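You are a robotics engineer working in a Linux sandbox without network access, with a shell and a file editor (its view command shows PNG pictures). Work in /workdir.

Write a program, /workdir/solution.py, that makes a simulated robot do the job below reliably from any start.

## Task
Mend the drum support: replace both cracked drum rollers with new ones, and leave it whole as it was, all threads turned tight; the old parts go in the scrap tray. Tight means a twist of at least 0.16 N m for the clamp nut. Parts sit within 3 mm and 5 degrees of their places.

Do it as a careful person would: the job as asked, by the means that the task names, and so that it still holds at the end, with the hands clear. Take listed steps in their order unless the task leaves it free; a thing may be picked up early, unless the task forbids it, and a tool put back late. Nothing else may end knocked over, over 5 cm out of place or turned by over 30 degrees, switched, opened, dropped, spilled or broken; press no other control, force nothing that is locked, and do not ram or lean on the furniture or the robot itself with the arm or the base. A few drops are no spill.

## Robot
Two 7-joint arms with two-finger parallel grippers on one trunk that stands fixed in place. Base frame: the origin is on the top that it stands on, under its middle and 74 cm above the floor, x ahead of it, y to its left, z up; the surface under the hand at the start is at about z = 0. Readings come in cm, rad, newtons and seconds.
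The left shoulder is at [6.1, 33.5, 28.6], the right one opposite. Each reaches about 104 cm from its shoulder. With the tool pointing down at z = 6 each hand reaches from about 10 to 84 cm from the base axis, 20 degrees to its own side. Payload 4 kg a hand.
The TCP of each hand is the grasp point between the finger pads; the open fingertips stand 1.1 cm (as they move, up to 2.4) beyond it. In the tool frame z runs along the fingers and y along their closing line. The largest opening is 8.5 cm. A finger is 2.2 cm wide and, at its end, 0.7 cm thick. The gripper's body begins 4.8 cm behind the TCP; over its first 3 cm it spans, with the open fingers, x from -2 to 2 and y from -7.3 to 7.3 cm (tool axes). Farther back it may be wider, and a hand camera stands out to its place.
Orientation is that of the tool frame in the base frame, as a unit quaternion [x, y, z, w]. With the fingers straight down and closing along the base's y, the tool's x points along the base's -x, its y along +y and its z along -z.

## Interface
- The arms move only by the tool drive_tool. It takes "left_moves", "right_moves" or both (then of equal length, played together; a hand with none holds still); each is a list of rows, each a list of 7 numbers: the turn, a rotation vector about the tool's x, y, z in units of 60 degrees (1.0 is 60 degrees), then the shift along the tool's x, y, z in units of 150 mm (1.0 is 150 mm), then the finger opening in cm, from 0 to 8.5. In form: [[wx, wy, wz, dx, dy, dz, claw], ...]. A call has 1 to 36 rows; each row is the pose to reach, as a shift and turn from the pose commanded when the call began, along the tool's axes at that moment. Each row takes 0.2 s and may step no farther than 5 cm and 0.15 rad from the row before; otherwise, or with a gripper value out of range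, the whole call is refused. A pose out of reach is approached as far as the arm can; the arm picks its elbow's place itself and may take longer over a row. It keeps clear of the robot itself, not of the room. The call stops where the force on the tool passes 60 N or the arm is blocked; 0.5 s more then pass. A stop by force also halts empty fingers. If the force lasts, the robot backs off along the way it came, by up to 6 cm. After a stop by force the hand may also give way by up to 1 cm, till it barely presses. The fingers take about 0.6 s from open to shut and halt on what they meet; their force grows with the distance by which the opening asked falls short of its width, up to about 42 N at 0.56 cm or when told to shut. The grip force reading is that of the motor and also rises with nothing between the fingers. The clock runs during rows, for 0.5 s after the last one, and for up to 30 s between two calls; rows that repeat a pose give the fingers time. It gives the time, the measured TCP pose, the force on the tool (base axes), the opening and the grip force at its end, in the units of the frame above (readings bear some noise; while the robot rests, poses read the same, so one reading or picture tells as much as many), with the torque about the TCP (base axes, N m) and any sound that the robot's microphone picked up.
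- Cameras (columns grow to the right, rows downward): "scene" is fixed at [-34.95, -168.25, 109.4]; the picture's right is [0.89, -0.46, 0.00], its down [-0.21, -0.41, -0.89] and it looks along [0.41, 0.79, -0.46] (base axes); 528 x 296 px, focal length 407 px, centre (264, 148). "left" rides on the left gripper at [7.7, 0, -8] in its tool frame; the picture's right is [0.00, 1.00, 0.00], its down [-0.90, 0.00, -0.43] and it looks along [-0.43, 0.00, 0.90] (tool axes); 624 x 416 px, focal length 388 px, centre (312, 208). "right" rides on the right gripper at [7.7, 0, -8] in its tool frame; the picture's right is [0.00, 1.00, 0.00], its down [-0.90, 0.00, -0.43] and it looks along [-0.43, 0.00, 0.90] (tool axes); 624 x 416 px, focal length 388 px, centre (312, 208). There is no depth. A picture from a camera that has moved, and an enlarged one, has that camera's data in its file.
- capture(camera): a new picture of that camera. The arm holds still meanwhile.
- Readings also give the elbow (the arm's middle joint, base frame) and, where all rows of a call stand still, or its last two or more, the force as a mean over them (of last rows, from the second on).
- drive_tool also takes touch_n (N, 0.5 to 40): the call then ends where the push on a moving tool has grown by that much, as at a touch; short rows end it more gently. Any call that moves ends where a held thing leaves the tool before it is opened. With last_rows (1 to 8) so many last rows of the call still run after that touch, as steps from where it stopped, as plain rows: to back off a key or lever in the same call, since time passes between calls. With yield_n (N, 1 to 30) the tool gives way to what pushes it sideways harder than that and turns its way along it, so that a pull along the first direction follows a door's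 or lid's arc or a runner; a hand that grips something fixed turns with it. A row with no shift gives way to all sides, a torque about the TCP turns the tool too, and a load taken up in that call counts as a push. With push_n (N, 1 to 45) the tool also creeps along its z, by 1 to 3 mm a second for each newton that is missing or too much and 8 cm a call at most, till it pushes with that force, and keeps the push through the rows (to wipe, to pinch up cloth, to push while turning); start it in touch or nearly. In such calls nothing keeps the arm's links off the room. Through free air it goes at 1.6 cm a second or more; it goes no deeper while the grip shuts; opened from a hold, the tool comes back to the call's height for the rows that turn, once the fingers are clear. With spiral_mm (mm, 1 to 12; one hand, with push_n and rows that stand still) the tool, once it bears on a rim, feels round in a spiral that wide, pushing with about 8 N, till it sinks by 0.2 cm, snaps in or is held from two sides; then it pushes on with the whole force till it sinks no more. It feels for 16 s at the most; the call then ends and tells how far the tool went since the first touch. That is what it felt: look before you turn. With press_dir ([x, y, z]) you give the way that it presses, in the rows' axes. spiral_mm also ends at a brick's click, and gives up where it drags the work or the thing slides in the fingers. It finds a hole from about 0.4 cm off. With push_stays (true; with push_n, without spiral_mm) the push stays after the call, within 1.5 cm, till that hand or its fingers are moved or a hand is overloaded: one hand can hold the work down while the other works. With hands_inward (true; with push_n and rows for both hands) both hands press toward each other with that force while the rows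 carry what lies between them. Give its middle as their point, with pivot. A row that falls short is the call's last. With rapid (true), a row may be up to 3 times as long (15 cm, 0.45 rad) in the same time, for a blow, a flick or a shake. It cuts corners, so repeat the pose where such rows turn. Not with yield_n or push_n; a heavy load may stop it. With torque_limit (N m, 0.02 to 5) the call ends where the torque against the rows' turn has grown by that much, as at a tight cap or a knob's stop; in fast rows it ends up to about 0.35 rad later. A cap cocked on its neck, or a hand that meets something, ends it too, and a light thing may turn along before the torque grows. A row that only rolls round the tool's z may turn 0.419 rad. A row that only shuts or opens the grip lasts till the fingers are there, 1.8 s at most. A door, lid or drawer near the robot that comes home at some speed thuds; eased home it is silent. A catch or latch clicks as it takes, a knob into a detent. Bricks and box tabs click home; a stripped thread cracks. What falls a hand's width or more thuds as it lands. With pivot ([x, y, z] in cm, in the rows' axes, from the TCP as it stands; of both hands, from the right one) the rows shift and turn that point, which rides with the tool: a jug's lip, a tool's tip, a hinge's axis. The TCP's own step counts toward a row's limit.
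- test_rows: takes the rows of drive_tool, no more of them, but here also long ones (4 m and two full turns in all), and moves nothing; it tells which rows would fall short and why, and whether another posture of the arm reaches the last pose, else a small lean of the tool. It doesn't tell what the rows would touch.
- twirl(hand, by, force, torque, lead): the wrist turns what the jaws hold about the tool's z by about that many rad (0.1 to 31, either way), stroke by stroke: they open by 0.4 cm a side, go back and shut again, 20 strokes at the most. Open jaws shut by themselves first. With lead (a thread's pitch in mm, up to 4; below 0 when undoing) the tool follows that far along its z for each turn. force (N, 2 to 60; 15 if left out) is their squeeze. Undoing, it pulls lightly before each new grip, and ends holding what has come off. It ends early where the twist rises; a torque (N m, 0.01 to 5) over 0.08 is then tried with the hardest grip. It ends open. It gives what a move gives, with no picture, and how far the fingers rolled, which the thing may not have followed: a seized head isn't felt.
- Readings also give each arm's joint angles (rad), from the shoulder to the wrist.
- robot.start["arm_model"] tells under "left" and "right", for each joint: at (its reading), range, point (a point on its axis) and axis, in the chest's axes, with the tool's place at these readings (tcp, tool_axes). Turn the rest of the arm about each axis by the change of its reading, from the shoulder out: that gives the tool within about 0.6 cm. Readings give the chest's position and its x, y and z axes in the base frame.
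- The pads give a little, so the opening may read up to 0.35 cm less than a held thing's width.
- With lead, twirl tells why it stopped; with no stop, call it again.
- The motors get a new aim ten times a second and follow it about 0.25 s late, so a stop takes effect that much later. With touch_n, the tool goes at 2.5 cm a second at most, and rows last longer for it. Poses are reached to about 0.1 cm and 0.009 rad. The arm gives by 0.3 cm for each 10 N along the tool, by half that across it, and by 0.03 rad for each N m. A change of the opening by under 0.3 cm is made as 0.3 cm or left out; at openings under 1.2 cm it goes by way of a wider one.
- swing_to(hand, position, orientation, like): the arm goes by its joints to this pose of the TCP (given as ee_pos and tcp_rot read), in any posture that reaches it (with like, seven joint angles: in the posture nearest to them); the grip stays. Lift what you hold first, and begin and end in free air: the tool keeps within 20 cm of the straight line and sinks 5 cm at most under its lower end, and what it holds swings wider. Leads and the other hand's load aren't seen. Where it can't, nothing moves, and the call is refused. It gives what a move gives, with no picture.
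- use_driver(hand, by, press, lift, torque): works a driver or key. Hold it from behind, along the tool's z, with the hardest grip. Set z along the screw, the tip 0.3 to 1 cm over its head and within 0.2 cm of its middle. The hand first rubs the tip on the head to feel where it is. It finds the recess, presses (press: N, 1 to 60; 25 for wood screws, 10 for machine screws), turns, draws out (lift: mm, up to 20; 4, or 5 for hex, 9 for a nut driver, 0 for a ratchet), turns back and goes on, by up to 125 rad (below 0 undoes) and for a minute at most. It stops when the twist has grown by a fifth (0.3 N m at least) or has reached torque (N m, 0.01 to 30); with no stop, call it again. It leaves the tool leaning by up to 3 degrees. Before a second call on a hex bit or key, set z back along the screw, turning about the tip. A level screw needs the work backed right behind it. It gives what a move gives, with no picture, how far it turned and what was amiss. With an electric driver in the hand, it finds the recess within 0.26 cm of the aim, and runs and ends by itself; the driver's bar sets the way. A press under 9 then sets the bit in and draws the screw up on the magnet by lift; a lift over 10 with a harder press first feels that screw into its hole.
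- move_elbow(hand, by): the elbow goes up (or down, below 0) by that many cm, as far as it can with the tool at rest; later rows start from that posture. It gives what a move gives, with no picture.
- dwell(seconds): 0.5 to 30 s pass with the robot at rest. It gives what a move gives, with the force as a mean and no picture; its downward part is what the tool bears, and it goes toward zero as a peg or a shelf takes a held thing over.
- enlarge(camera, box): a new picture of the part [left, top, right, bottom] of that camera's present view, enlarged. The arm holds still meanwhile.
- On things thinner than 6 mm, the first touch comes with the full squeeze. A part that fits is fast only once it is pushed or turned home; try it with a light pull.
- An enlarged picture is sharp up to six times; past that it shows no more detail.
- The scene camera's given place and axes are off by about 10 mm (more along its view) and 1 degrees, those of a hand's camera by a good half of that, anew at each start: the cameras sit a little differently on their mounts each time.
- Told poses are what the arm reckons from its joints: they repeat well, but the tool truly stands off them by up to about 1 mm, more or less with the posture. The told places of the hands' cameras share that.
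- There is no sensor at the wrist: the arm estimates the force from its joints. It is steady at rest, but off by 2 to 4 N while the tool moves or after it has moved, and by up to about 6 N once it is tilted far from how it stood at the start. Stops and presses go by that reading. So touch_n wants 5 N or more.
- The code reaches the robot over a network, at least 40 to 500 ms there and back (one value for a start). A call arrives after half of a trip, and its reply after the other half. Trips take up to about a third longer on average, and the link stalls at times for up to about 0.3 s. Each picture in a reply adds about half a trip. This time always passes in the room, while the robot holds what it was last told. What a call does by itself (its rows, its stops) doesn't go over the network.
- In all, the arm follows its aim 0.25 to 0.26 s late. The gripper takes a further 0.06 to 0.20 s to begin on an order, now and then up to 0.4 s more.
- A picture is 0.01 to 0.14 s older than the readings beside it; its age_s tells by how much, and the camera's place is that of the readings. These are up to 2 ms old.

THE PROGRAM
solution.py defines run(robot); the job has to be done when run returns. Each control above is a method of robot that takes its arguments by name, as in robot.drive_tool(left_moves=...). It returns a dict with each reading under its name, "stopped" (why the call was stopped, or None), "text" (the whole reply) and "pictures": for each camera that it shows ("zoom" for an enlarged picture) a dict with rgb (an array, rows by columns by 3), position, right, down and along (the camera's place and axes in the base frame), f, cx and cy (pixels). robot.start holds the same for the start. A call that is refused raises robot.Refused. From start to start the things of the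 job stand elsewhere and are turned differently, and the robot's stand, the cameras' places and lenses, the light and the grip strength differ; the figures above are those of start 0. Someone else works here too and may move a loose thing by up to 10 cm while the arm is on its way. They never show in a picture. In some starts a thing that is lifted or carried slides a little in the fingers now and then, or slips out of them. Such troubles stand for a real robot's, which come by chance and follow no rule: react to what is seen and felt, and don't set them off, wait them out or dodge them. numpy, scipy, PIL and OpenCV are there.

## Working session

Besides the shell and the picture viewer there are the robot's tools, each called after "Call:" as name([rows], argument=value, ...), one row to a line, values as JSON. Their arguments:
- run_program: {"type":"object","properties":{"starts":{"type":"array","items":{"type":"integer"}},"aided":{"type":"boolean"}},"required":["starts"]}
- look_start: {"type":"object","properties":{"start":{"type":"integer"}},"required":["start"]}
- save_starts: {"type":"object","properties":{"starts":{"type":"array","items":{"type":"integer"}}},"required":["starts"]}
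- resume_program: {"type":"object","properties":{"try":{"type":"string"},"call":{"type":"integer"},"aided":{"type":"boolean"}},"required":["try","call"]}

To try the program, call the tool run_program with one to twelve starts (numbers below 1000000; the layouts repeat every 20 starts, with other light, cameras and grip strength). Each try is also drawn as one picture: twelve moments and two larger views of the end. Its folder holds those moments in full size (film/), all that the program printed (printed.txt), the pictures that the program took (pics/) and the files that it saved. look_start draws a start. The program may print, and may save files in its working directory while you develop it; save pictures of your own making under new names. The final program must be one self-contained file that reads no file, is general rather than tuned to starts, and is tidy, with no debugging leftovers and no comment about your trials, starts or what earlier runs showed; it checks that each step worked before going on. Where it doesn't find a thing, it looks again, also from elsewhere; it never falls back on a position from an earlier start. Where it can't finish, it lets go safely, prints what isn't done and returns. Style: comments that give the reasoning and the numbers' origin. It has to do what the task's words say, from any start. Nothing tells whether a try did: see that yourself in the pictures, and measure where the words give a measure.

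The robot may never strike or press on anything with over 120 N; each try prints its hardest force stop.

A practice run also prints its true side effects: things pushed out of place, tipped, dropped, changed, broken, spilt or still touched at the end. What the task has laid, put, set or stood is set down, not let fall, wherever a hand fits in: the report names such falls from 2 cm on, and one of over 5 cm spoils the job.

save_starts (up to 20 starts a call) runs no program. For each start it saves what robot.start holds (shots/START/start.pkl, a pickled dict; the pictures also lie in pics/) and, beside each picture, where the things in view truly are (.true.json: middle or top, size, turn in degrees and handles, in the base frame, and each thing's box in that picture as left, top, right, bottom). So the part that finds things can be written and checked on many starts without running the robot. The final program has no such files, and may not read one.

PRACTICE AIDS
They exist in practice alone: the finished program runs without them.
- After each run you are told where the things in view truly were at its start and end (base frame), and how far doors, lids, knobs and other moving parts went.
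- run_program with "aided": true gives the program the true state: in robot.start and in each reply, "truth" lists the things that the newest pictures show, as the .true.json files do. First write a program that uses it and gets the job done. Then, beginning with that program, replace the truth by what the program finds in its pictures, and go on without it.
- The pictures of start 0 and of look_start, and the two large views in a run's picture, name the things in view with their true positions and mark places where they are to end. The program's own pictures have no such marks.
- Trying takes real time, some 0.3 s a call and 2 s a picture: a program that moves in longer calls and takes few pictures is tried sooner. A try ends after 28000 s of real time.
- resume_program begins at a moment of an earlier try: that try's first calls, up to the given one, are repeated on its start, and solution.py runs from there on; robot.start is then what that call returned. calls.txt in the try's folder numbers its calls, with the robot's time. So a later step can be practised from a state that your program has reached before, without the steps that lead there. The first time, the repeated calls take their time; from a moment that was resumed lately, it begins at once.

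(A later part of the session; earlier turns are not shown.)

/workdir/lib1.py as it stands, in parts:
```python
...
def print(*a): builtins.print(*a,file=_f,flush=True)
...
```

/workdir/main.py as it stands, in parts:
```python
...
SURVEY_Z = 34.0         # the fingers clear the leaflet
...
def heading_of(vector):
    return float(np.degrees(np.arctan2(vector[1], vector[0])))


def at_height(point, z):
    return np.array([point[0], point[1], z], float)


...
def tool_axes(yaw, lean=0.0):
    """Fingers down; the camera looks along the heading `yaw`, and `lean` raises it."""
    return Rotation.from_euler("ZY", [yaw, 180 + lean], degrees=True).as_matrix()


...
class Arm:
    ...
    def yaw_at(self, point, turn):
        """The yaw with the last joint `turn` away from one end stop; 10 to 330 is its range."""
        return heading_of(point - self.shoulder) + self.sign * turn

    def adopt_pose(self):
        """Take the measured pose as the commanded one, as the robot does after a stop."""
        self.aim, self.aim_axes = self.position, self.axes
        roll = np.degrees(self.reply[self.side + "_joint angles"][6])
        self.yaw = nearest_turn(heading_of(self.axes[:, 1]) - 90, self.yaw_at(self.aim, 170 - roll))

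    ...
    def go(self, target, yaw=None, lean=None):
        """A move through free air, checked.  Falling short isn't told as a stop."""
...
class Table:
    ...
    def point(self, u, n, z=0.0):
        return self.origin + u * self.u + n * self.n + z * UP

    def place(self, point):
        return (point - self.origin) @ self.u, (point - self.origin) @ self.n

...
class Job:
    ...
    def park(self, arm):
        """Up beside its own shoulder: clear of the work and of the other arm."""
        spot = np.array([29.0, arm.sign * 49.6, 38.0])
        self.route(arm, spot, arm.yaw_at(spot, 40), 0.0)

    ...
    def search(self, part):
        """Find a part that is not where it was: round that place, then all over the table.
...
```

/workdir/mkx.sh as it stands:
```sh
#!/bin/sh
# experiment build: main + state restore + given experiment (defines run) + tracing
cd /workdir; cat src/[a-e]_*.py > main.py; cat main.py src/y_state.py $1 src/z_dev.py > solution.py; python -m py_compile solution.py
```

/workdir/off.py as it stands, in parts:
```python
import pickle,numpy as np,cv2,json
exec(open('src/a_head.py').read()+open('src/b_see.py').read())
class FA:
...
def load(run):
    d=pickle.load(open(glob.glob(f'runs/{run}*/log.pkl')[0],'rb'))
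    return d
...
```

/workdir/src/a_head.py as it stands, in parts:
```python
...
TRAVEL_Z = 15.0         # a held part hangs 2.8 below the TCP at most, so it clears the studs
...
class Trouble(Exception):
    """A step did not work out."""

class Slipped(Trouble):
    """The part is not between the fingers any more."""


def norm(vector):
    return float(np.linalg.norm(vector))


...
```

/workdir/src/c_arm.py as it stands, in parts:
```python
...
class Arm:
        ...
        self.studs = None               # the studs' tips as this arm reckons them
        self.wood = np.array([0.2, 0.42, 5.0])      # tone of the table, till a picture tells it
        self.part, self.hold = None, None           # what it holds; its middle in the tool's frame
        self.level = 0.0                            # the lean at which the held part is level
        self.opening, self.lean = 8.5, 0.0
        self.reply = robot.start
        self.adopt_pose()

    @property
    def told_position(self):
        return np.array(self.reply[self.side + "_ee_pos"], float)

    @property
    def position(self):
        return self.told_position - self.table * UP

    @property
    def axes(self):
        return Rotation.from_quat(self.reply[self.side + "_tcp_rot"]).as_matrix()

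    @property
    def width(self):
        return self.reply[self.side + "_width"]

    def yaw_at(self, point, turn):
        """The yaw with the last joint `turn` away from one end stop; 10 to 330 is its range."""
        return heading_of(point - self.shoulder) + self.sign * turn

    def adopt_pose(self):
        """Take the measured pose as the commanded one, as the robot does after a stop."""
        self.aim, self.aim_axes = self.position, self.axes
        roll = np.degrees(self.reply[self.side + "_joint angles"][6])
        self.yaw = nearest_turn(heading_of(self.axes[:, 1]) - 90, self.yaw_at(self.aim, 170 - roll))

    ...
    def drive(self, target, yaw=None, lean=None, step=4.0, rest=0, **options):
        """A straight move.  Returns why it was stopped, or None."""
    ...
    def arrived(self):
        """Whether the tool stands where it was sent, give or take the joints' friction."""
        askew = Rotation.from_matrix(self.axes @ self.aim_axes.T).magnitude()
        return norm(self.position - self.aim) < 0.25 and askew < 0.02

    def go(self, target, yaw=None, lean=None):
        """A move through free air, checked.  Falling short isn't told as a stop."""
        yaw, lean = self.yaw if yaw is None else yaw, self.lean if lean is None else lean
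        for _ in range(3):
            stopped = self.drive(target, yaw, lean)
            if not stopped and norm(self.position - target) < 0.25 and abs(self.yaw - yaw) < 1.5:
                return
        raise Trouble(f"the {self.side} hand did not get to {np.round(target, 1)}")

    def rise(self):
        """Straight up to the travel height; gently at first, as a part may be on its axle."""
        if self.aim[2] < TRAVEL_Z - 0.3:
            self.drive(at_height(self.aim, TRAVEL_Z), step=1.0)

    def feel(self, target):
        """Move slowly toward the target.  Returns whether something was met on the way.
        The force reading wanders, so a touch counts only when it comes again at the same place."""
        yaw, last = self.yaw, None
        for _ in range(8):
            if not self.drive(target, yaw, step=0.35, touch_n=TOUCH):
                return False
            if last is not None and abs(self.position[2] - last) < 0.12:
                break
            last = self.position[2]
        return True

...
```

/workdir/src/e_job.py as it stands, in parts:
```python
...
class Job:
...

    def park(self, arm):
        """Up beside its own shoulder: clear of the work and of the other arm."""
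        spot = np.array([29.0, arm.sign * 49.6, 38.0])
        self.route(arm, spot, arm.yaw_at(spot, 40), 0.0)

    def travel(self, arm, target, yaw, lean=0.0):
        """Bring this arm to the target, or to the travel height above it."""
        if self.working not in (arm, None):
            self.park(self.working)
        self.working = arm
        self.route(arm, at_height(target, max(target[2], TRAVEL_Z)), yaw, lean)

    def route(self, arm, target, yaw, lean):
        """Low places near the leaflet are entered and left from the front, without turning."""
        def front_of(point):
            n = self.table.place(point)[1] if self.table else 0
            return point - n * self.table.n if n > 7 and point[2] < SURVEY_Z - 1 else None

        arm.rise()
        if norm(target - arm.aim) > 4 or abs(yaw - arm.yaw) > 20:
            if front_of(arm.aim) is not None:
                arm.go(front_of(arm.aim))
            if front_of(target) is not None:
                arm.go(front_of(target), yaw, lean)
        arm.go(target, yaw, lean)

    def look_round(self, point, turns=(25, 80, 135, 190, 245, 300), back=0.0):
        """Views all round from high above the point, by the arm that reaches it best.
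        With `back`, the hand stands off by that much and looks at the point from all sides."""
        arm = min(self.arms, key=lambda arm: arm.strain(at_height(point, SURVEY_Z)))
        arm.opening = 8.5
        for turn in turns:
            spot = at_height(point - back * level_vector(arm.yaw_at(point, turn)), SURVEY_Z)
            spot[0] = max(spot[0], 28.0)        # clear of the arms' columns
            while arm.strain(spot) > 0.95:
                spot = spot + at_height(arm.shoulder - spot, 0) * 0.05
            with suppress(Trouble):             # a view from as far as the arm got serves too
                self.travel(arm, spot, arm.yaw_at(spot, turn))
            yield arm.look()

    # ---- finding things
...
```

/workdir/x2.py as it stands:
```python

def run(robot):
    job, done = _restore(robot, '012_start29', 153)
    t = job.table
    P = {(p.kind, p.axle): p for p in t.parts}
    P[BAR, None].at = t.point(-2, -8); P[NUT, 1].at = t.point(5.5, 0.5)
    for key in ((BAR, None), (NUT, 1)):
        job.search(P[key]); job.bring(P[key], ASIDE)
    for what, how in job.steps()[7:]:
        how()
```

```bash
cd /workdir && python - <<'EOF'
import re,glob,numpy as np
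for f in sorted(glob.glob('runs/01[0-2]*/log.txt')):
    J={'l':[],'r':[]}
    for l in open(f):
        m=re.search(r'#\d+ \w+ ([lr]) .* J (\[[^]]*\])',l)
        if m: J[m.group(1)].append(eval(m.group(2)))
    print(f.split('/')[1], *[f"{k}: j1 {np.min(np.array(v)[:,0])}..{np.max(np.array(v)[:,0])} j2 {np.min(np.array(v)[:,1])}..{np.max(np.array(v)[:,1])} j3 {np.min(np.array(v)[:,2])}..{np.max(np.array(v)[:,2])} j5 {np.min(np.array(v)[:,4])}..{np.max(np.array(v)[:,4])} |" for k,v in J.items()])
EOF
```

```text
010_start0 l: j1 -0.8..0.9 j2 -0.1..1.2 j3 -0.9..0.8 j5 -0.6..0.7 | r: j1 -2.2..0.9 j2 -0.1..1.1 j3 -1.9..0.8 j5 -0.6..0.9 |
011_start10 l: j1 -2.5..-0.7 j2 -1.0..0.7 j3 -2.8..-0.7 j5 -1.0..0.7 | r: j1 -0.8..1.5 j2 -0.3..1.0 j3 -1.1..1.1 j5 -0.5..0.8 |
011_start12 l: j1 -0.7..1.2 j2 -0.2..1.2 j3 -0.7..0.9 j5 -0.6..0.7 | r: j1 -1.1..0.8 j2 -0.1..1.2 j3 -0.9..0.8 j5 -0.6..0.8 |
011_start13 l: j1 -1.1..0.9 j2 -0.1..1.1 j3 -0.8..1.0 j5 -0.7..0.7 | r: j1 -2.6..0.5 j2 -1.3..1.2 j3 -2.6..0.2 j5 -1.3..1.0 |
011_start2 l: j1 -1.1..0.9 j2 -0.1..1.2 j3 -0.9..0.7 j5 -0.6..0.7 | r: j1 -2.6..0.5 j2 -1.2..1.2 j3 -2.7..0.1 j5 -1.2..1.2 |
011_start7 l: j1 -0.4..2.2 j2 -0.6..1.0 j3 -0.8..1.4 j5 -0.8..0.6 | r: j1 -1.0..1.6 j2 -0.1..1.0 j3 -1.0..0.5 j5 -0.4..0.8 |
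011_start8 l: j1 -0.9..0.9 j2 -0.2..1.0 j3 -0.9..0.9 j5 -0.7..0.7 | r: j1 -1.2..0.9 j2 -0.1..1.2 j3 -0.9..0.8 j5 -0.6..0.8 |
012_start21 l: j1 -1.2..0.9 j2 -0.1..1.2 j3 -1.1..0.8 j5 -0.6..0.7 | r: j1 -2.6..0.9 j2 -1.2..1.2 j3 -2.7..0.9 j5 -1.2..1.2 |
012_start23 l: j1 -1.0..0.9 j2 -0.1..1.1 j3 -0.8..0.7 j5 -0.6..0.7 | r: j1 -2.0..0.4 j2 -0.1..1.1 j3 -2.0..-0.0 j5 0.0..0.9 |
012_start24 l: j1 -1.0..0.8 j2 -0.1..1.1 j3 -0.6..1.0 j5 -0.7..0.6 | r: j1 -2.2..0.9 j2 -0.4..1.2 j3 -1.9..1.6 j5 -0.8..1.0 |
012_start25 l: j1 -0.8..0.9 j2 -0.1..1.0 j3 -0.9..0.8 j5 -0.6..0.7 | r: j1 -1.0..1.0 j2 -0.1..1.2 j3 -0.9..0.9 j5 -0.7..0.7 |
012_start26 l: j1 -0.8..3.1 j2 -1.3..1.2 j3 -0.7..2.3 j5 -1.0..1.3 | r: j1 -1.0..0.7 j2 -0.1..1.2 j3 -0.9..0.7 j5 -0.6..0.7 |
012_start29 l: j1 -1.1..0.9 j2 -0.1..1.2 j3 -1.0..0.8 j5 -0.6..0.7 | r: j1 -2.1..1.2 j2 -0.3..1.2 j3 -2.0..1.6 j5 -1.0..1.2 |
012_start31 l: j1 -0.8..0.9 j2 -0.2..1.2 j3 -0.8..1.5 j5 -1.0..0.7 | r: j1 -2.1..0.9 j2 -0.1..1.3 j3 -1.9..1.0 j5 -0.8..1.0 |
012_start34 l: j1 -1.1..0.9 j2 -0.1..1.2 j3 -0.9..0.9 j5 -0.7..0.8 | r: j1 -2.1..0.8 j2 -0.1..1.3 j3 -1.9..0.9 j5 -0.7..1.0 |
012_start35 l: j1 -0.9..3.1 j2 -1.3..1.2 j3 -0.8..2.3 j5 -1.1..1.3 | r: j1 -1.1..0.7 j2 -0.1..1.2 j3 -0.9..0.7 j5 -0.6..0.7 |
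012_start36 l: j1 -2.1..1.0 j2 -1.3..1.1 j3 -2.0..0.9 j5 -1.3..0.9 | r: j1 -2.0..0.9 j2 -0.1..1.2 j3 -2.0..1.0 j5 -0.7..1.1 |
012_start37 l: j1 -1.5..0.9 j2 -0.2..1.0 j3 -1.3..0.8 j5 -0.6..0.7 | r: j1 -1.1..1.1 j2 -0.1..1.2 j3 -0.9..1.3 j5 -0.9..0.7 |
012_start38 l: j1 -1.1..0.8 j2 -0.1..1.1 j3 -0.8..0.9 j5 -0.7..0.7 | r: j1 -3.0..-0.3 j2 -1.3..0.7 j3 -2.9..-1.2 j5 -1.3..0.6 |
```

```bash
cd /workdir && python - <<'EOF'
import pickle,numpy as np
for i in range(20):
    s=pickle.load(open(f'shots/{i}/start.pkl','rb'))
    print(i,*[f"{side[0]} {np.round(s[side+'_ee_pos']).tolist()} {np.round(s[side+'_joint angles'],1).tolist()}" for side in('left','right')])
EOF
grep -n "J \[3.1\|J \[3.0\|J \[2.9" runs/012_start26/log.txt | head -5 | cut -c1-250; grep -c "at its end" runs/012*/log.txt
```

```text
0 l [44.0, 13.0, 31.0] [0.2, 0.3, -0.5, 1.5, 0.1, 1.4, 2.5] r [48.0, -26.0, 32.0] [-0.6, 0.6, -1.3, 1.5, 0.6, 1.5, 2.4]
1 l [43.0, 16.0, 29.0] [-0.1, 0.3, -0.7, 1.6, 0.2, 1.3, 2.5] r [40.0, -22.0, 35.0] [-0.7, 0.3, -1.3, 1.6, 0.3, 1.5, 2.5]
2 l [45.0, 11.0, 32.0] [0.1, 0.4, -0.6, 1.4, 0.2, 1.4, 2.4] r [41.0, -21.0, 36.0] [-0.6, 0.4, -1.3, 1.5, 0.3, 1.5, 2.5]
3 l [44.0, 13.0, 30.0] [0.0, 0.4, -0.6, 1.5, 0.2, 1.3, 2.5] r [42.0, -18.0, 35.0] [-0.3, 0.3, -0.9, 1.5, 0.2, 1.5, 2.5]
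4 l [36.0, 12.0, 40.0] [0.3, 0.1, -0.4, 1.4, 0.1, 1.6, 2.5] r [43.0, -18.0, 38.0] [-0.1, 0.3, -0.7, 1.4, 0.2, 1.5, 2.6]
5 l [39.0, 25.0, 37.0] [-0.2, 0.1, -0.5, 1.6, 0.0, 1.5, 2.8] r [44.0, -12.0, 31.0] [0.1, 0.4, -0.7, 1.4, 0.2, 1.4, 2.4]
6 l [44.0, 15.0, 33.0] [0.1, 0.3, -0.5, 1.5, 0.1, 1.4, 2.6] r [42.0, -18.0, 33.0] [-0.3, 0.3, -1.0, 1.5, 0.3, 1.4, 2.5]
7 l [44.0, 32.0, 39.0] [2.2, -0.6, 1.4, 1.4, 0.6, 1.8, 2.5] r [45.0, -9.0, 30.0] [0.2, 0.4, -0.5, 1.4, 0.2, 1.3, 2.4]
8 l [42.0, 18.0, 36.0] [-0.0, 0.2, -0.5, 1.5, 0.1, 1.5, 2.6] r [35.0, -15.0, 39.0] [0.2, 0.1, -0.4, 1.5, 0.0, 1.5, 2.5]
9 l [37.0, 7.0, 37.0] [0.7, 0.2, -0.0, 1.4, 0.0, 1.5, 2.4] r [49.0, -22.0, 31.0] [-0.4, 0.5, -1.0, 1.4, 0.4, 1.4, 2.5]
10 l [47.0, 27.0, 33.0] [-0.7, 0.7, -1.5, 1.5, 0.7, 1.6, 2.4] r [36.0, -11.0, 40.0] [0.3, 0.2, -0.4, 1.4, 0.1, 1.6, 2.4]
11 l [43.0, 17.0, 32.0] [-0.0, 0.3, -0.6, 1.6, 0.1, 1.4, 2.6] r [49.0, -23.0, 30.0] [-0.4, 0.5, -1.0, 1.5, 0.4, 1.4, 2.5]
12 l [43.0, 15.0, 33.0] [-0.0, 0.3, -0.6, 1.5, 0.2, 1.4, 2.5] r [35.0, -14.0, 38.0] [0.2, 0.1, -0.4, 1.5, 0.0, 1.5, 2.5]
13 l [35.0, 52.0, 36.0] [-0.2, 0.1, 0.4, 1.6, -0.0, 1.4, -2.5] r [44.0, -32.0, 31.0] [-0.9, 0.7, -1.6, 1.6, 0.7, 1.6, 2.4]
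14 l [43.0, 17.0, 32.0] [-0.3, 0.4, -1.1, 1.5, 0.4, 1.4, 2.4] r [40.0, -23.0, 39.0] [-0.7, 0.3, -1.4, 1.5, 0.3, 1.6, 2.5]
15 l [43.0, 17.0, 30.0] [-0.1, 0.3, -0.7, 1.6, 0.2, 1.3, 2.5] r [42.0, -18.0, 32.0] [-0.3, 0.3, -0.9, 1.6, 0.3, 1.4, 2.5]
16 l [36.0, 9.0, 34.0] [0.4, 0.2, -0.4, 1.6, 0.1, 1.4, 2.4] r [45.0, -30.0, 30.0] [-0.8, 0.6, -1.4, 1.6, 0.6, 1.4, 2.5]
17 l [47.0, 28.0, 35.0] [-0.6, 0.5, -1.2, 1.4, 0.4, 1.5, 2.6] r [42.0, -18.0, 34.0] [-0.3, 0.3, -0.9, 1.5, 0.3, 1.4, 2.5]
18 l [44.0, 14.0, 33.0] [0.2, 0.3, -0.4, 1.4, 0.1, 1.4, 2.5] r [53.0, -35.0, 29.0] [0.7, 0.6, 1.2, 1.4, -0.6, 1.5, -2.6]
19 l [42.0, 19.0, 34.0] [-0.2, 0.2, -0.7, 1.5, 0.2, 1.4, 2.6] r [43.0, -15.0, 30.0] [-0.1, 0.3, -0.7, 1.6, 0.2, 1.3, 2.5]
463:  #308 drive l  t 1234.5 p [59.81, 9.96, 14.87] F [-2.1, -0.6, 0.0] w 2.4 J [3.1, -1.0, 2.1, 1.2, 0.8, 1.4, 1.9] 
467:  #310 drive l  t 1236.1 p [59.8, 9.94, 14.88] F [-3.2, -1.3, -1.6] w 2.4 J [3.1, -1.0, 2.1, 1.2, 0.8, 1.4, 1.9] 
468:  #311 drive l {'touch_n': 6.0} t 1237.9 p [59.73, 9.99, 13.73] F [-1.4, 0.3, 1.1] w 2.4 J [3.1, -1.0, 2.1, 1.2, 0.9, 1.3, 1.9] ['TOUCH']
469:  #312 drive l {'touch_n': 6.0} t 1239.8 p [59.9, 9.93, 12.53] F [-3.1, 1.0, -0.5] w 2.4 J [3.1, -1.0, 2.1, 1.2, 0.9, 1.3, 1.8] ['TOUCH']
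470:  #313 drive l {'touch_n': 6.0} t 1240.9 p [59.9, 9.93, 12.53] F [-2.7, 1.0, -1.0] w 2.4 J [3.1, -1.0, 2.1, 1.2, 0.9, 1.3, 1.8] ['TOUCH']
runs/012_start21/log.txt:0
runs/012_start23/log.txt:0
runs/012_start24/log.txt:0
runs/012_start25/log.txt:0
runs/012_start26/log.txt:0
runs/012_start29/log.txt:0
runs/012_start31/log.txt:0
runs/012_start34/log.txt:0
runs/012_start35/log.txt:0
runs/012_start36/log.txt:0
runs/012_start37/log.txt:0
runs/012_start38/log.txt:0
```

```bash
cd /workdir && cat > x3.py <<'EOF'

def run(robot):
    job = Job(robot)
    def show(arm, what):
        r = arm.reply
        print(what, arm.side, r['clock'], r[arm.side + '_ee_pos'], np.round(r[arm.side + '_tcp_rot'], 3).tolist(), np.round(r[arm.side + '_joint angles'], 2).tolist(), r[arm.side + '_elbow'], r['stopped'],
              [l[:200] for l in r['text'].split('\n') if not l.startswith(('left_', 'right_', 'chest', 'clock'))])
    def elbow(arm, by=30):
        try:
            arm.reply = robot.move_elbow(hand=arm.side, by=by); show(arm, 'elbow')
        except robot.Refused as e: print('REFUSED', e)
        arm.adopt_pose()
    def swing(arm, spot=None):
        spot = arm.told_position if spot is None else spot
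        h = heading_of(spot - arm.shoulder)
        like = [-arm.sign * np.radians(h), 0.3, 0, 1.5, 0, 1.4, np.radians(170 - 40)]
        try:
            arm.reply = robot.swing_to(hand=arm.side, position=spot.tolist(), orientation=Rotation.from_matrix(tool_axes(arm.yaw_at(spot, 40))).as_quat().tolist(), like=like); show(arm, 'swing')
        except robot.Refused as e: print('REFUSED', e)
        arm.adopt_pose()
    for arm in job.arms:
        arm.go(at_height(arm.aim, max(arm.aim[2], SURVEY_Z))); show(arm, 'up')
        elbow(arm); elbow(arm)
        job.park(arm); show(arm, 'park')
        elbow(arm)
        swing(arm)
    for arm in job.arms:
        spot = np.array([45, arm.sign * 15, 34.0])
        arm.go(spot, arm.yaw_at(spot, 300)); show(arm, 'out')
        elbow(arm)
        arm.go(spot, arm.yaw_at(spot, 25)); show(arm, 'back')
        elbow(arm)
        swing(arm)
        job.park(arm); show(arm, 'park')
EOF
./mkx.sh x3.py
```

```text
(no output)
```

Call:
run_program(starts=[7,13], aided=true)

```text
start 7: the program ran to its end; ended at 81 s after 29 calls; force stops 0; side effects: none; picture: runs/016_start7/film.png
truly, at the start (base frame, cm): tie bar middle [35.4, 14.1, 8.6], turned -45.0 degrees; drum roller middle [30.8, 4.0, 1.5], turned -98.0 degrees; drum roller middle [13.3, 15.8, 1.5], turned 99.0 degrees; axle spacer middle [42.4, 7.1, 7.5], turned -45.0 degrees; clamp nut middle [28.3, 21.2, 9.9], turned -45.0 degrees; clamp nut middle [42.4, 7.1, 9.9], turned -45.0 degrees; cracked drum roller middle [28.3, 21.2, 5.3], turned -45.0 degrees; cracked drum roller middle [42.4, 7.1, 5.3], turned -45.0 degrees; scrap top [55.9, -6.4, 0.4], turned -45.0 degrees; scrap tray middle [55.9, -6.4, 1.5], turned -45.0 degrees; leaflet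 middle [44.2, 37.3, 13.3], turned -48.0 degrees
truly, at the end (base frame, cm): tie bar middle [35.4, 14.1, 8.6], turned -45.0 degrees; drum roller middle [30.8, 4.0, 1.5], turned -98.0 degrees; drum roller middle [13.3, 15.8, 1.5], turned 99.0 degrees; clamp nut middle [28.3, 21.2, 9.9], turned -45.0 degrees; clamp nut middle [42.4, 7.1, 9.9], turned -45.0 degrees; cracked drum roller middle [28.3, 21.2, 5.3], turned -45.0 degrees; cracked drum roller middle [42.4, 7.1, 5.3], turned -45.0 degrees; scrap top [55.9, -6.4, 0.4], turned -45.0 degrees; leaflet middle [44.2, 37.3, 13.3], turned -48.0 degrees
ched as far as the arm can: row 1']
swing left 29.6 [29.17, 49.5, 37.95] [-0.61, 0.793, -0.002, -0.001] [-0.74, -0.07, -0.1, 1.69, -0.01, 1.52, 2.47] [3.5, 31.49, 70.6] None []
out right 36.1 [44.94, -14.98, 34.16] [-0.678, 0.735, 0.001, -0.001] [0.09, 0.32, -0.48, 1.4, 0.15, 1.46, -2.22] [19.09, -32.41, 68.58] None ["right joints allow a turn about the tool's z of: [0.873, -6.109]"]
elbow right 37.2 [44.93, -14.99, 34.14] [-0.679, 0.734, 0.001, 0.0] [0.09, 0.32, -0.48, 1.4, 0.15, 1.46, -2.22] [18.99, -32.41, 68.59] None ['right hand out of reach, approached as far as the arm can: row 1']
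back right 45.9 [45.01, -14.98, 33.92] [-0.005, 1.0, 0.002, -0.001] [-0.32, 0.81, -1.68, 1.39, 0.82, 1.77, 1.96] [34.1, -43.71, 58.0] None ["right joints allow a turn about the tool's z of: [5.76, -1.222]"]
elbow right 49.1 [45.0, -14.99, 33.94] [-0.003, 1.0, 0.002, 0.0] [0.07, 0.33, -0.51, 1.4, 0.16, 1.45, 2.57] [19.2, -32.7, 68.5] None ['right hand out of reach, approached as far as the arm can: row 1']
swing right 50.9 [44.99, -15.01, 33.94] [0.125, 0.992, -0.002, 0.0] [0.32, 0.29, -0.16, 1.41, 0.05, 1.44, 2.41] [17.6, -29.81, 68.9] None []
park right 54.0 [28.84, -49.59, 37.9] [0.611, 0.792, 0.004, 0.0] [-0.24, -0.09, 0.36, 1.71, 0.02, 1.52, 2.42] [2.4, -32.7, 70.51] None ["right joints allow a turn about the tool's z of: [5.411, -0.698]"]
out left 62.5 [45.04, 15.02, 34.01] [0.68, 0.733, 0.001, 0.002] [0.08, 0.32, -0.49, 1.4, 0.15, 1.45, -2.22] [19.12, 32.61, 68.6] None ["left joints allow a turn about the tool's z of: [6.109, -0.873]"]
elbow left 63.5 [45.03, 15.02, 34.02] [0.679, 0.734, 0.001, 0.002] [0.08, 0.32, -0.49, 1.4, 0.15, 1.45, -2.22] [19.02, 32.6, 68.59] None ['left hand out of reach, approached as far as the arm can: row 1']
back left 72.1 [44.99, 14.94, 33.98] [0.007, 1.0, -0.002, -0.003] [-0.32, 0.82, -1.69, 1.39, 0.83, 1.78, 1.96] [34.31, 43.7, 57.88] None ["left joints allow a turn about the tool's z of: [1.222, -5.76]"]
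elbow left 75.3 [44.98, 14.97, 34.0] [0.005, 1.0, -0.001, -0.002] [0.07, 0.33, -0.51, 1.4, 0.16, 1.46, 2.57] [19.3, 32.6, 68.5] None ['left hand out of reach, approached as far as the arm can: row 1']
swing left 77.2 [44.99, 14.99, 33.98] [-0.128, 0.992, 0.0, 0.0] [0.32, 0.29, -0.15, 1.41, 0.04, 1.44, 2.41] [17.49, 29.7, 68.91] None []
park left 80.7 [29.15, 49.62, 38.03] [-0.61, 0.793, 0.0, 0.001] [-0.23, -0.09, 0.36, 1.7, 0.03, 1.52, 2.42] [2.5, 32.79, 70.49] None ["left joints allow a turn about the tool's z of: [0.698, -5.411]"]

start 13: the program ran to its end; ended at 73 s after 30 calls; force stops 0; side effects: none; picture: runs/016_start13/film.png
truly, at the start (base frame, cm): tie bar middle [60.0, -5.0, 8.6], turned -90.0 degrees; drum roller middle [52.6, -10.0, 1.5], turned -112.0 degrees; drum roller middle [64.3, 29.0, 1.5], turned -69.0 degrees; axle spacer middle [60.0, -15.0, 7.5], turned -90.0 degrees; clamp nut middle [60.0, -15.0, 9.9], turned -90.0 degrees; cracked drum roller middle [60.0, -15.0, 5.3], turned -90.0 degrees; scrap top [60.0, -34.0, 0.4], turned -90.0 degrees; scrap tray middle [60.0, -34.0, 1.5], turned -90.0 degrees
truly, at the end (base frame, cm): drum roller middle [64.3, 29.0, 1.5], turned -69.0 degrees; scrap top [60.0, -34.0, 0.4], turned -90.0 degrees
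as the arm can: row 1']
swing left 25.0 [28.94, 49.59, 38.01] [-0.611, 0.792, -0.001, 0.0] [-0.61, -0.07, 0.02, 1.7, 0.0, 1.52, 2.46] [3.19, 31.69, 70.51] None []
out right 31.3 [44.93, -14.98, 33.83] [-0.678, 0.735, 0.0, -0.004] [0.12, 0.32, -0.45, 1.4, 0.14, 1.46, -2.22] [19.09, -32.09, 68.61] None ["right joints allow a turn about the tool's z of: [0.873, -6.109]"]
elbow right 32.2 [44.93, -14.99, 33.8] [-0.679, 0.734, 0.001, -0.004] [0.11, 0.32, -0.45, 1.4, 0.14, 1.45, -2.21] [19.09, -32.09, 68.61] None ['right hand out of reach, approached as far as the arm can: row 1']
back right 40.7 [44.96, -14.99, 33.96] [-0.003, 1.0, -0.001, 0.002] [-0.33, 0.76, -1.62, 1.39, 0.78, 1.73, 2.0] [32.71, -43.4, 59.4] None ["right joints allow a turn about the tool's z of: [5.76, -1.222]"]
elbow right 43.8 [44.94, -14.97, 34.02] [-0.003, 1.0, 0.0, 0.001] [0.12, 0.32, -0.44, 1.4, 0.13, 1.45, 2.59] [18.8, -32.11, 68.72] None ['right hand out of reach, approached as far as the arm can: row 1']
swing right 45.3 [44.89, -14.98, 34.05] [0.126, 0.992, -0.001, -0.001] [0.32, 0.29, -0.15, 1.41, 0.04, 1.45, 2.42] [17.48, -29.69, 68.89] None []
park right 48.0 [28.99, -49.64, 37.84] [0.609, 0.793, 0.002, -0.001] [-0.23, -0.09, 0.36, 1.71, 0.03, 1.52, 2.43] [2.5, -32.78, 70.5] None ["right joints allow a turn about the tool's z of: [5.411, -0.698]"]
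out left 54.5 [44.95, 14.98, 33.89] [0.679, 0.734, -0.001, -0.003] [0.13, 0.32, -0.42, 1.4, 0.13, 1.46, -2.2] [18.99, 31.8, 68.6] None ["left joints allow a turn about the tool's z of: [6.109, -0.873]"]
elbow left 55.4 [44.94, 14.99, 33.89] [0.68, 0.733, -0.001, -0.002] [0.13, 0.32, -0.42, 1.4, 0.13, 1.45, -2.2] [18.9, 31.9, 68.59] None ['left hand out of reach, approached as far as the arm can: row 1']
back left 63.6 [44.98, 14.97, 34.06] [0.005, 1.0, -0.002, 0.003] [-0.34, 0.75, -1.6, 1.4, 0.76, 1.72, 2.02] [32.2, 43.42, 59.91] None ["left joints allow a turn about the tool's z of: [1.222, -5.76]"]
elbow left 66.2 [44.97, 14.94, 34.03] [0.003, 1.0, 0.0, 0.002] [-0.04, 0.35, -0.68, 1.4, 0.22, 1.46, 2.5] [20.2, 34.2, 68.2] None ['left hand out of reach, approached as far as the arm can: row 1']
swing left 68.3 [44.92, 14.94, 34.05] [-0.128, 0.992, 0.001, -0.002] [0.32, 0.29, -0.15, 1.41, 0.04, 1.45, 2.41] [17.6, 29.69, 68.9] None []
park left 73.2 [28.95, 49.67, 37.95] [-0.607, 0.794, -0.001, 0.001] [-0.23, -0.09, 0.36, 1.71, 0.03, 1.52, 2.43] [2.39, 32.7, 70.52] None ["left joints allow a turn about the tool's z of: [0.698, -5.411]"]
```

```bash
cd /workdir && for s in 7 13; do head -12 runs/016_start$s/printed.txt | cut -c1-260; echo; done
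```

```text
up right 1.1 [45.0, -9.26, 34.0] [0.0, 1.0, 0.0, 0.001] [0.21, 0.39, -0.52, 1.31, 0.19, 1.48, 2.43] [21.58, -30.19, 67.6] None ["right joints allow a turn about the tool's z of: [5.934, -0.698]"]
elbow right 2.8 [45.01, -9.25, 33.99] [0.0, 1.0, 0.0, 0.001] [0.42, 0.36, -0.19, 1.32, 0.07, 1.47, 2.54] [19.59, -27.58, 68.0] None ['right hand out of reach, approached as far as the arm can: row 1']
elbow right 3.9 [45.02, -9.25, 33.98] [0.0, 1.0, 0.0, 0.001] [0.42, 0.36, -0.2, 1.32, 0.07, 1.47, 2.54] [19.59, -27.58, 68.0] None ['right hand out of reach, approached as far as the arm can: row 1']
park right 7.6 [29.08, -49.55, 38.07] [0.609, 0.793, -0.001, 0.001] [-0.21, -0.09, 0.37, 1.7, 0.04, 1.52, 2.41] [2.41, -32.8, 70.52] None ["right joints allow a turn about the tool's z of: [5.411, -0.698]"]
elbow right 8.6 [29.08, -49.55, 38.05] [0.609, 0.793, -0.001, 0.001] [-0.21, -0.09, 0.37, 1.7, 0.04, 1.52, 2.41] [2.41, -32.8, 70.52] None ['right hand out of reach, approached as far as the arm can: row 1']
swing right 11.8 [29.07, -49.55, 38.04] [0.609, 0.793, -0.001, 0.001] [-0.67, -0.07, -0.04, 1.69, 0.0, 1.52, 2.46] [3.29, -31.51, 70.49] None []
up left 12.8 [44.1, 31.84, 39.23] [0.0, 1.0, 0.0, 0.0] [2.19, -0.6, 1.41, 1.44, 0.61, 1.77, 2.47] [20.39, 51.41, 63.59] None ["left joints allow a turn about the tool's z of: [0.873, -6.109]"]
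elbow left 15.9 [44.1, 31.83, 39.24] [0.0, 1.0, 0.0, 0.001] [2.6, -0.17, 2.51, 1.43, 0.1, 1.57, 3.06] [12.79, 35.11, 70.1] None ['left hand out of reach, approached as far as the arm can: row 1']
elbow left 16.9 [44.1, 31.84, 39.23] [0.0, 1.0, 0.0, 0.001] [2.6, -0.17, 2.51, 1.43, 0.1, 1.57, 3.06] [12.79, 35.11, 70.1] None ['left hand out of reach, approached as far as the arm can: row 1']
park left 20.4 [29.09, 49.53, 38.01] [-0.609, 0.793, -0.001, -0.003] [1.94, 0.1, 2.7, 1.7, -0.04, 1.53, 2.6] [6.1, 28.41, 70.41] None ["left joints allow a turn about the tool's z of: [0.349, -6.283]"]
elbow left 21.6 [29.1, 49.53, 38.01] [-0.609, 0.793, -0.001, -0.003] [1.94, 0.1, 2.7, 1.7, -0.04, 1.53, 2.6] [6.1, 28.41, 70.41] None ['left hand out of reach, approached as far as the arm can: row 1']
swing left 29.6 [29.17, 49.5, 37.95] [-0.61, 0.793, -0.002, -0.001] [-0.74, -0.07, -0.1, 1.69, -0.01, 1.52, 2.47] [3.5, 31.49, 70.6] None []

up right 1.3 [43.7, -32.3, 34.08] [0.001, 1.0, 0.0, 0.0] [-0.91, 0.63, -1.63, 1.55, 0.63, 1.62, 2.44] [19.99, -52.92, 62.9] None ["right joints allow a turn about the tool's z of: [6.109, -1.047]"]
elbow right 3.6 [43.65, -32.28, 34.0] [0.001, 1.0, 0.0, 0.0] [-0.66, 0.25, -0.87, 1.56, 0.19, 1.42, 2.92] [13.5, -39.8, 69.39] None ['right hand out of reach, approached as far as the arm can: row 1']
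elbow right 5.2 [43.67, -32.28, 34.02] [0.001, 1.0, 0.0, 0.0] [-0.35, 0.19, -0.45, 1.56, 0.08, 1.41, 3.04] [12.88, -36.21, 70.01] None ['right hand out of reach, approached as far as the arm can: row 1']
park right 8.6 [29.15, -49.6, 37.97] [0.609, 0.793, 0.003, 0.001] [-0.71, -0.07, -0.07, 1.69, -0.01, 1.52, 2.47] [3.38, -31.48, 70.62] None ["right joints allow a turn about the tool's z of: [5.585, -0.524]"]
elbow right 9.5 [29.15, -49.6, 37.98] [0.609, 0.793, 0.003, 0.001] [-0.71, -0.07, -0.07, 1.69, -0.01, 1.52, 2.47] [3.38, -31.48, 70.62] None ['right hand out of reach, approached as far as the arm can: row 1']
swing right 11.1 [29.15, -49.6, 37.97] [0.609, 0.793, 0.003, 0.001] [-0.71, -0.07, -0.07, 1.69, -0.01, 1.52, 2.47] [3.38, -31.48, 70.62] None []
up left 11.9 [35.35, 51.88, 35.75] [0.0, 1.0, 0.0, 0.0] [-0.21, 0.08, 0.4, 1.61, -0.03, 1.45, -2.52] [9.5, 34.41, 70.49] None ["left joints allow a turn about the tool's z of: [5.585, -0.524]"]
elbow left 12.8 [35.36, 51.88, 35.75] [0.0, 1.0, 0.0, 0.0] [-0.21, 0.08, 0.4, 1.61, -0.03, 1.45, -2.52] [9.5, 34.41, 70.49] None ['left hand out of reach, approached as far as the arm can: row 1']
elbow left 13.8 [35.35, 51.88, 35.75] [0.0, 1.0, 0.0, 0.0] [-0.21, 0.08, 0.4, 1.61, -0.03, 1.45, -2.52] [9.5, 34.41, 70.49] None ['left hand out of reach, approached as far as the arm can: row 1']
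park left 22.1 [28.93, 49.59, 38.01] [-0.61, 0.793, -0.001, 0.0] [-0.2, -0.09, 0.39, 1.7, 0.03, 1.52, 2.42] [2.39, 32.9, 70.5] None ["left joints allow a turn about the tool's z of: [0.698, -5.411]"]
elbow left 23.1 [28.97, 49.59, 38.0] [-0.611, 0.792, -0.001, -0.001] [-0.2, -0.09, 0.39, 1.7, 0.03, 1.52, 2.41] [2.39, 32.9, 70.5] None ['left hand out of reach, approached as far as the arm can: row 1']
swing left 25.0 [28.94, 49.59, 38.01] [-0.611, 0.792, -0.001, 0.0] [-0.61, -0.07, 0.02, 1.7, 0.0, 1.52, 2.46] [3.19, 31.69, 70.51] None []
```

```bash
cd /workdir && python - <<'EOF'
import re
p='src/c_arm.py'; s=open(p).read()
s=s.replace('''    def yaw_at(self, point, turn):''','''    @property
    def joints(self):
        return self.reply[self.side + "_joint angles"]

    @property
    def twisted(self):
        """The arm picks its own posture.  With the upper arm rolled this far it can flip over
        on a later move, and the first joint then runs into its end stop."""
        return abs(self.joints[2]) > 1.1

    def yaw_at(self, point, turn):''')
s=s.replace('''        roll = np.degrees(self.reply[self.side + "_joint angles"][6])
''','''        roll = np.degrees(self.joints[6])
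''')
s=s.replace('''    def feel(self, target):''','''    def raise_elbow(self):
        self.reply = self.robot.move_elbow(hand=self.side, by=30)
        self.adopt_pose()

    def untwist(self):
        """With the upper arm upright, the first and the third joint can turn against each other
        while the hand stays where it is."""
        plain = list(self.joints)
        plain[0], plain[2] = -self.sign * np.radians(heading_of(self.aim - self.shoulder)), 0.0
        with suppress(self.robot.Refused):
            self.reply = self.robot.swing_to(
                hand=self.side, position=self.told_position.tolist(),
                orientation=self.reply[self.side + "_tcp_rot"], like=plain)
            self.adopt_pose()

    def feel(self, target):''')
open(p,'w').write(s)

p='src/e_job.py'; s=open(p).read()
a=s.index('    def park(self, arm):'); b=s.index('    def look_round(')
s=s[:a]+'''    def park(self, arm):
        """Up beside its own shoulder: clear of the work and of the other arm."""
        spot = np.array([29.0, arm.sign * 49.6, 38.0])
        if arm.part:        # what it holds would swing wide of the way
            self.route(arm, at_height(arm.aim, SURVEY_Z), arm.yaw, arm.lean)
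        self.route(arm, spot, arm.yaw_at(spot, 40), 0.0)
        if arm.twisted:
            arm.untwist()

    def travel(self, arm, target, yaw, lean=0.0):
        """Bring this arm to the target, or to the travel height above it."""
        if self.working not in (arm, None):
            self.park(self.working)
        self.working = arm
        target = at_height(target, max(target[2], TRAVEL_Z))
        try:
            self.route(arm, target, yaw, lean)
        except Stuck:
            if not arm.twisted:
                raise
            self.park(arm)
            self.route(arm, target, yaw, lean)

    def route(self, arm, target, yaw, lean):
        """Low places near the leaflet are entered and left from the front, without turning."""
        def front_of(point):
            n = self.table.place(point)[1] if self.table else 0
            return point - n * self.table.n if n > 7 and point[2] < SURVEY_Z - 1 else None

        arm.rise()
        if norm(target - arm.aim) > 4 or abs(yaw - arm.yaw) > 20:
            if arm.twisted:
                arm.raise_elbow()
            if front_of(arm.aim) is not None:
                arm.go(front_of(arm.aim))
            if front_of(target) is not None:
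                arm.go(front_of(target), yaw, lean)
        arm.go(target, yaw, lean)

'''+s[b:]
open(p,'w').write(s)
p='src/c_arm.py'; s=open(p).read()
s=s.replace('raise Trouble(f"the {self.side} hand did not get to','raise Stuck(f"the {self.side} hand did not get to')
open(p,'w').write(s)
p='src/a_head.py'; s=open(p).read()
s=s.replace('''class Slipped(Trouble):''','''class Stuck(Trouble):
    """A hand fell short of where it was sent."""


class Slipped(Trouble):''')
open(p,'w').write(s)
EOF
cat > x3.py <<'EOF'

def run(robot):
    job = Job(robot)
    for arm in job.arms:
        arm.go(at_height(arm.aim, max(arm.aim[2], SURVEY_Z))); job.park(arm)
    arm = job.arms[0]
    def centre():
        base = arm.aim.copy(); ms = []
        for d in ((1,1,1),(-1,-1,-1),(1,-1,1),(-1,1,-1),(1,1,-1),(-1,-1,1)):
            arm.drive(base + np.array(d) * 1.0); arm.drive(base); ms.append(arm.position - base)
        return np.round(np.mean(ms, 0), 2)
    for k, spot in enumerate([(45, -15, 34), (55, -10, 34), (50, -30, 34), (42, -5, 34), (52, -15, 34)]):
        spot = np.array(spot, float)
        arm.go(spot, arm.yaw_at(spot, 160)); c0 = centre()
        arm.go(spot + (0, 0, 4 * (-1) ** k), arm.yaw_at(spot, 25)); arm.go(spot)
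        err = arm.position - arm.aim; j = np.round(arm.joints, 1)
        arm.reply = robot.move_elbow(hand='right', by=30)
        err2 = arm.position - arm.aim
        print(k, 'before', c0, 'err', np.round(err, 2), 'after elbow', np.round(err2, 2), 'centre', centre(), j, np.round(arm.joints, 1))
EOF
./mkx.sh x3.py
```

```text
(no output)
```

Call:
run_program(starts=[7], aided=true)

```text
start 7: the program ran to its end; ended at 193 s after 146 calls; force stops 0; side effects: none; picture: runs/017_start7/film.png
truly, at the start (base frame, cm): tie bar middle [35.4, 14.1, 8.6], turned -45.0 degrees; drum roller middle [30.8, 4.0, 1.5], turned -98.0 degrees; drum roller middle [13.3, 15.8, 1.5], turned 99.0 degrees; axle spacer middle [42.4, 7.1, 7.5], turned -45.0 degrees; clamp nut middle [28.3, 21.2, 9.9], turned -45.0 degrees; clamp nut middle [42.4, 7.1, 9.9], turned -45.0 degrees; cracked drum roller middle [28.3, 21.2, 5.3], turned -45.0 degrees; cracked drum roller middle [42.4, 7.1, 5.3], turned -45.0 degrees; scrap top [55.9, -6.4, 0.4], turned -45.0 degrees; scrap tray middle [55.9, -6.4, 1.5], turned -45.0 degrees; leaflet middle [44.2, 37.3, 13.3], turned -48.0 degrees
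truly, at the end (base frame, cm): tie bar middle [35.4, 14.1, 8.6], turned -45.0 degrees; drum roller middle [30.8, 4.0, 1.5], turned -98.0 degrees; drum roller middle [13.3, 15.8, 1.5], turned 99.0 degrees; clamp nut middle [28.3, 21.2, 9.9], turned -45.0 degrees; clamp nut middle [42.4, 7.1, 9.9], turned -45.0 degrees; cracked drum roller middle [28.3, 21.2, 5.3], turned -45.0 degrees; cracked drum roller middle [42.4, 7.1, 5.3], turned -45.0 degrees; scrap top [55.9, -6.4, 0.4], turned -45.0 degrees; scrap tray middle [55.9, -6.4, 1.5], turned -45.0 degrees; leaflet middle [44.2, 37.3, 13.3], turned -48.0 degrees
0 before [-0.02  0.04 -0.  ] err [-0.02  0.06 -0.06] after elbow [-0.01  0.07  0.02] centre [-0.02  0.03  0.01] [ 0.   0.3 -0.6  1.4  0.2  1.5  2.5] [ 0.2  0.3 -0.3  1.4  0.1  1.4  2.6]
1 before [-0.03  0.02 -0.  ] err [-0.04  0.02  0.  ] after elbow [-0.03  0.01 -0.01] centre [-0.01  0.04 -0.02] [ 0.3  0.6 -0.3  1.   0.2  1.6  2.6] [ 0.3  0.6 -0.3  1.   0.2  1.6  2.6]
2 before [-0.01  0.03  0.01] err [-0.05  0.01 -0.05] after elbow [-0.04  0.03  0.  ] centre [-0.04  0.02  0.01] [-0.   0.3 -0.1  1.4  0.   1.5  2.7] [-0.   0.3 -0.2  1.4  0.1  1.5  2.7]
3 before [0.   0.06 0.01] err [-0.02  0.07  0.05] after elbow [-0.01  0.09  0.  ] centre [ 0.01  0.01 -0.01] [ 0.4  0.4 -0.5  1.3  0.2  1.5  2.6] [ 0.4  0.4 -0.5  1.3  0.2  1.5  2.6]
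4 before [-0.04  0.02 -0.01] err [-0.03  0.04 -0.06] after elbow [-0.02  0.05 -0.01] centre [-0.03  0.04  0.  ] [ 0.2  0.5 -0.4  1.2  0.2  1.5  2.6] [ 0.2  0.5 -0.4  1.2  0.2  1.5  2.6]
```

```bash
cd /workdir && python - <<'EOF'
p='src/c_arm.py'; s=open(p).read()
s=s.replace('''        self.reply = self.robot.move_elbow(hand=self.side, by=30)
        self.adopt_pose()
''','''        self.reply = self.robot.move_elbow(hand=self.side, by=30)
        if not self.arrived():
            self.adopt_pose()
''')
open(p,'w').write(s)
EOF
./mkx.sh x2.py
```

```text
(no output)
```

Call:
resume_program(try="014_start29", call=350, aided=true)

```text
start 29: the program ran to its end; ended at 1694 s after 229 calls; force stops 0; side effects: dr spacer0 is still touched; picture: runs/018_start29/film.png
truly, at the start (base frame, cm): tie bar middle [55.0, -5.0, 8.6], turned -90.0 degrees; drum roller middle [58.8, 21.2, 1.5], turned -152.0 degrees; axle spacer middle [55.0, 5.0, 7.5], turned -90.0 degrees; drum roller middle [41.9, 22.3, 1.5], turned -71.0 degrees; axle spacer middle [55.0, -15.0, 7.5], turned -90.0 degrees; clamp nut middle [55.0, 5.0, 9.9], turned -90.0 degrees; clamp nut middle [55.0, -15.0, 9.9], turned -90.0 degrees; cracked drum roller middle [55.0, 5.0, 5.3], turned -90.0 degrees; cracked drum roller middle [55.0, -15.0, 5.3], turned -90.0 degrees; scrap top [55.0, -34.0, 0.4], turned -90.0 degrees
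truly, at the end (base frame, cm): tie bar middle [40.5, -4.5, 0.5], turned -90.0 degrees; drum roller middle [54.9, -15.0, 5.1], turned 177.0 degrees; axle spacer middle [33.1, 6.1, 15.8], turned 129.0 degrees; drum roller middle [55.1, 5.0, 5.3], turned 142.0 degrees; axle spacer middle [55.1, -15.0, 7.3], turned 100.0 degrees; clamp nut middle [31.9, 7.0, 0.8], turned -157.0 degrees; clamp nut middle [39.6, -23.6, 1.2], turned 160.0 degrees; cracked drum roller middle [50.9, -34.0, 1.9], turned -109.0 degrees; cracked drum roller middle [59.3, -34.1, 1.9], turned -94.0 degrees; scrap top [55.0, -34.0, 0.4], turned -90.0 degrees
", line 743, in travel
    self.park(arm)
    ~~~~~~~~~^^^^^
  File "solution.py", line 1390, in g
    try: r=f(*a,**k)
           ~^^^^^^^^
  File "solution.py", line 727, in park
    self.route(arm, at_height(arm.aim, SURVEY_Z), arm.yaw, arm.lean)
    ~~~~~~~~~~^^^^^^^^^^^^^^^^^^^^^^^^^^^^^^^^^^^^^^^^^^^^^^^^^^^^^^
  File "solution.py", line 760, in route
    arm.go(target, yaw, lean)
    ~~~~~~^^^^^^^^^^^^^^^^^^^
  File "solution.py", line 496, in go
    raise Stuck(f"the {self.side} hand did not get to {np.round(target, 1)}")
<run_path>.Stuck: the left hand did not get to [32.7  5.8 34. ]
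```

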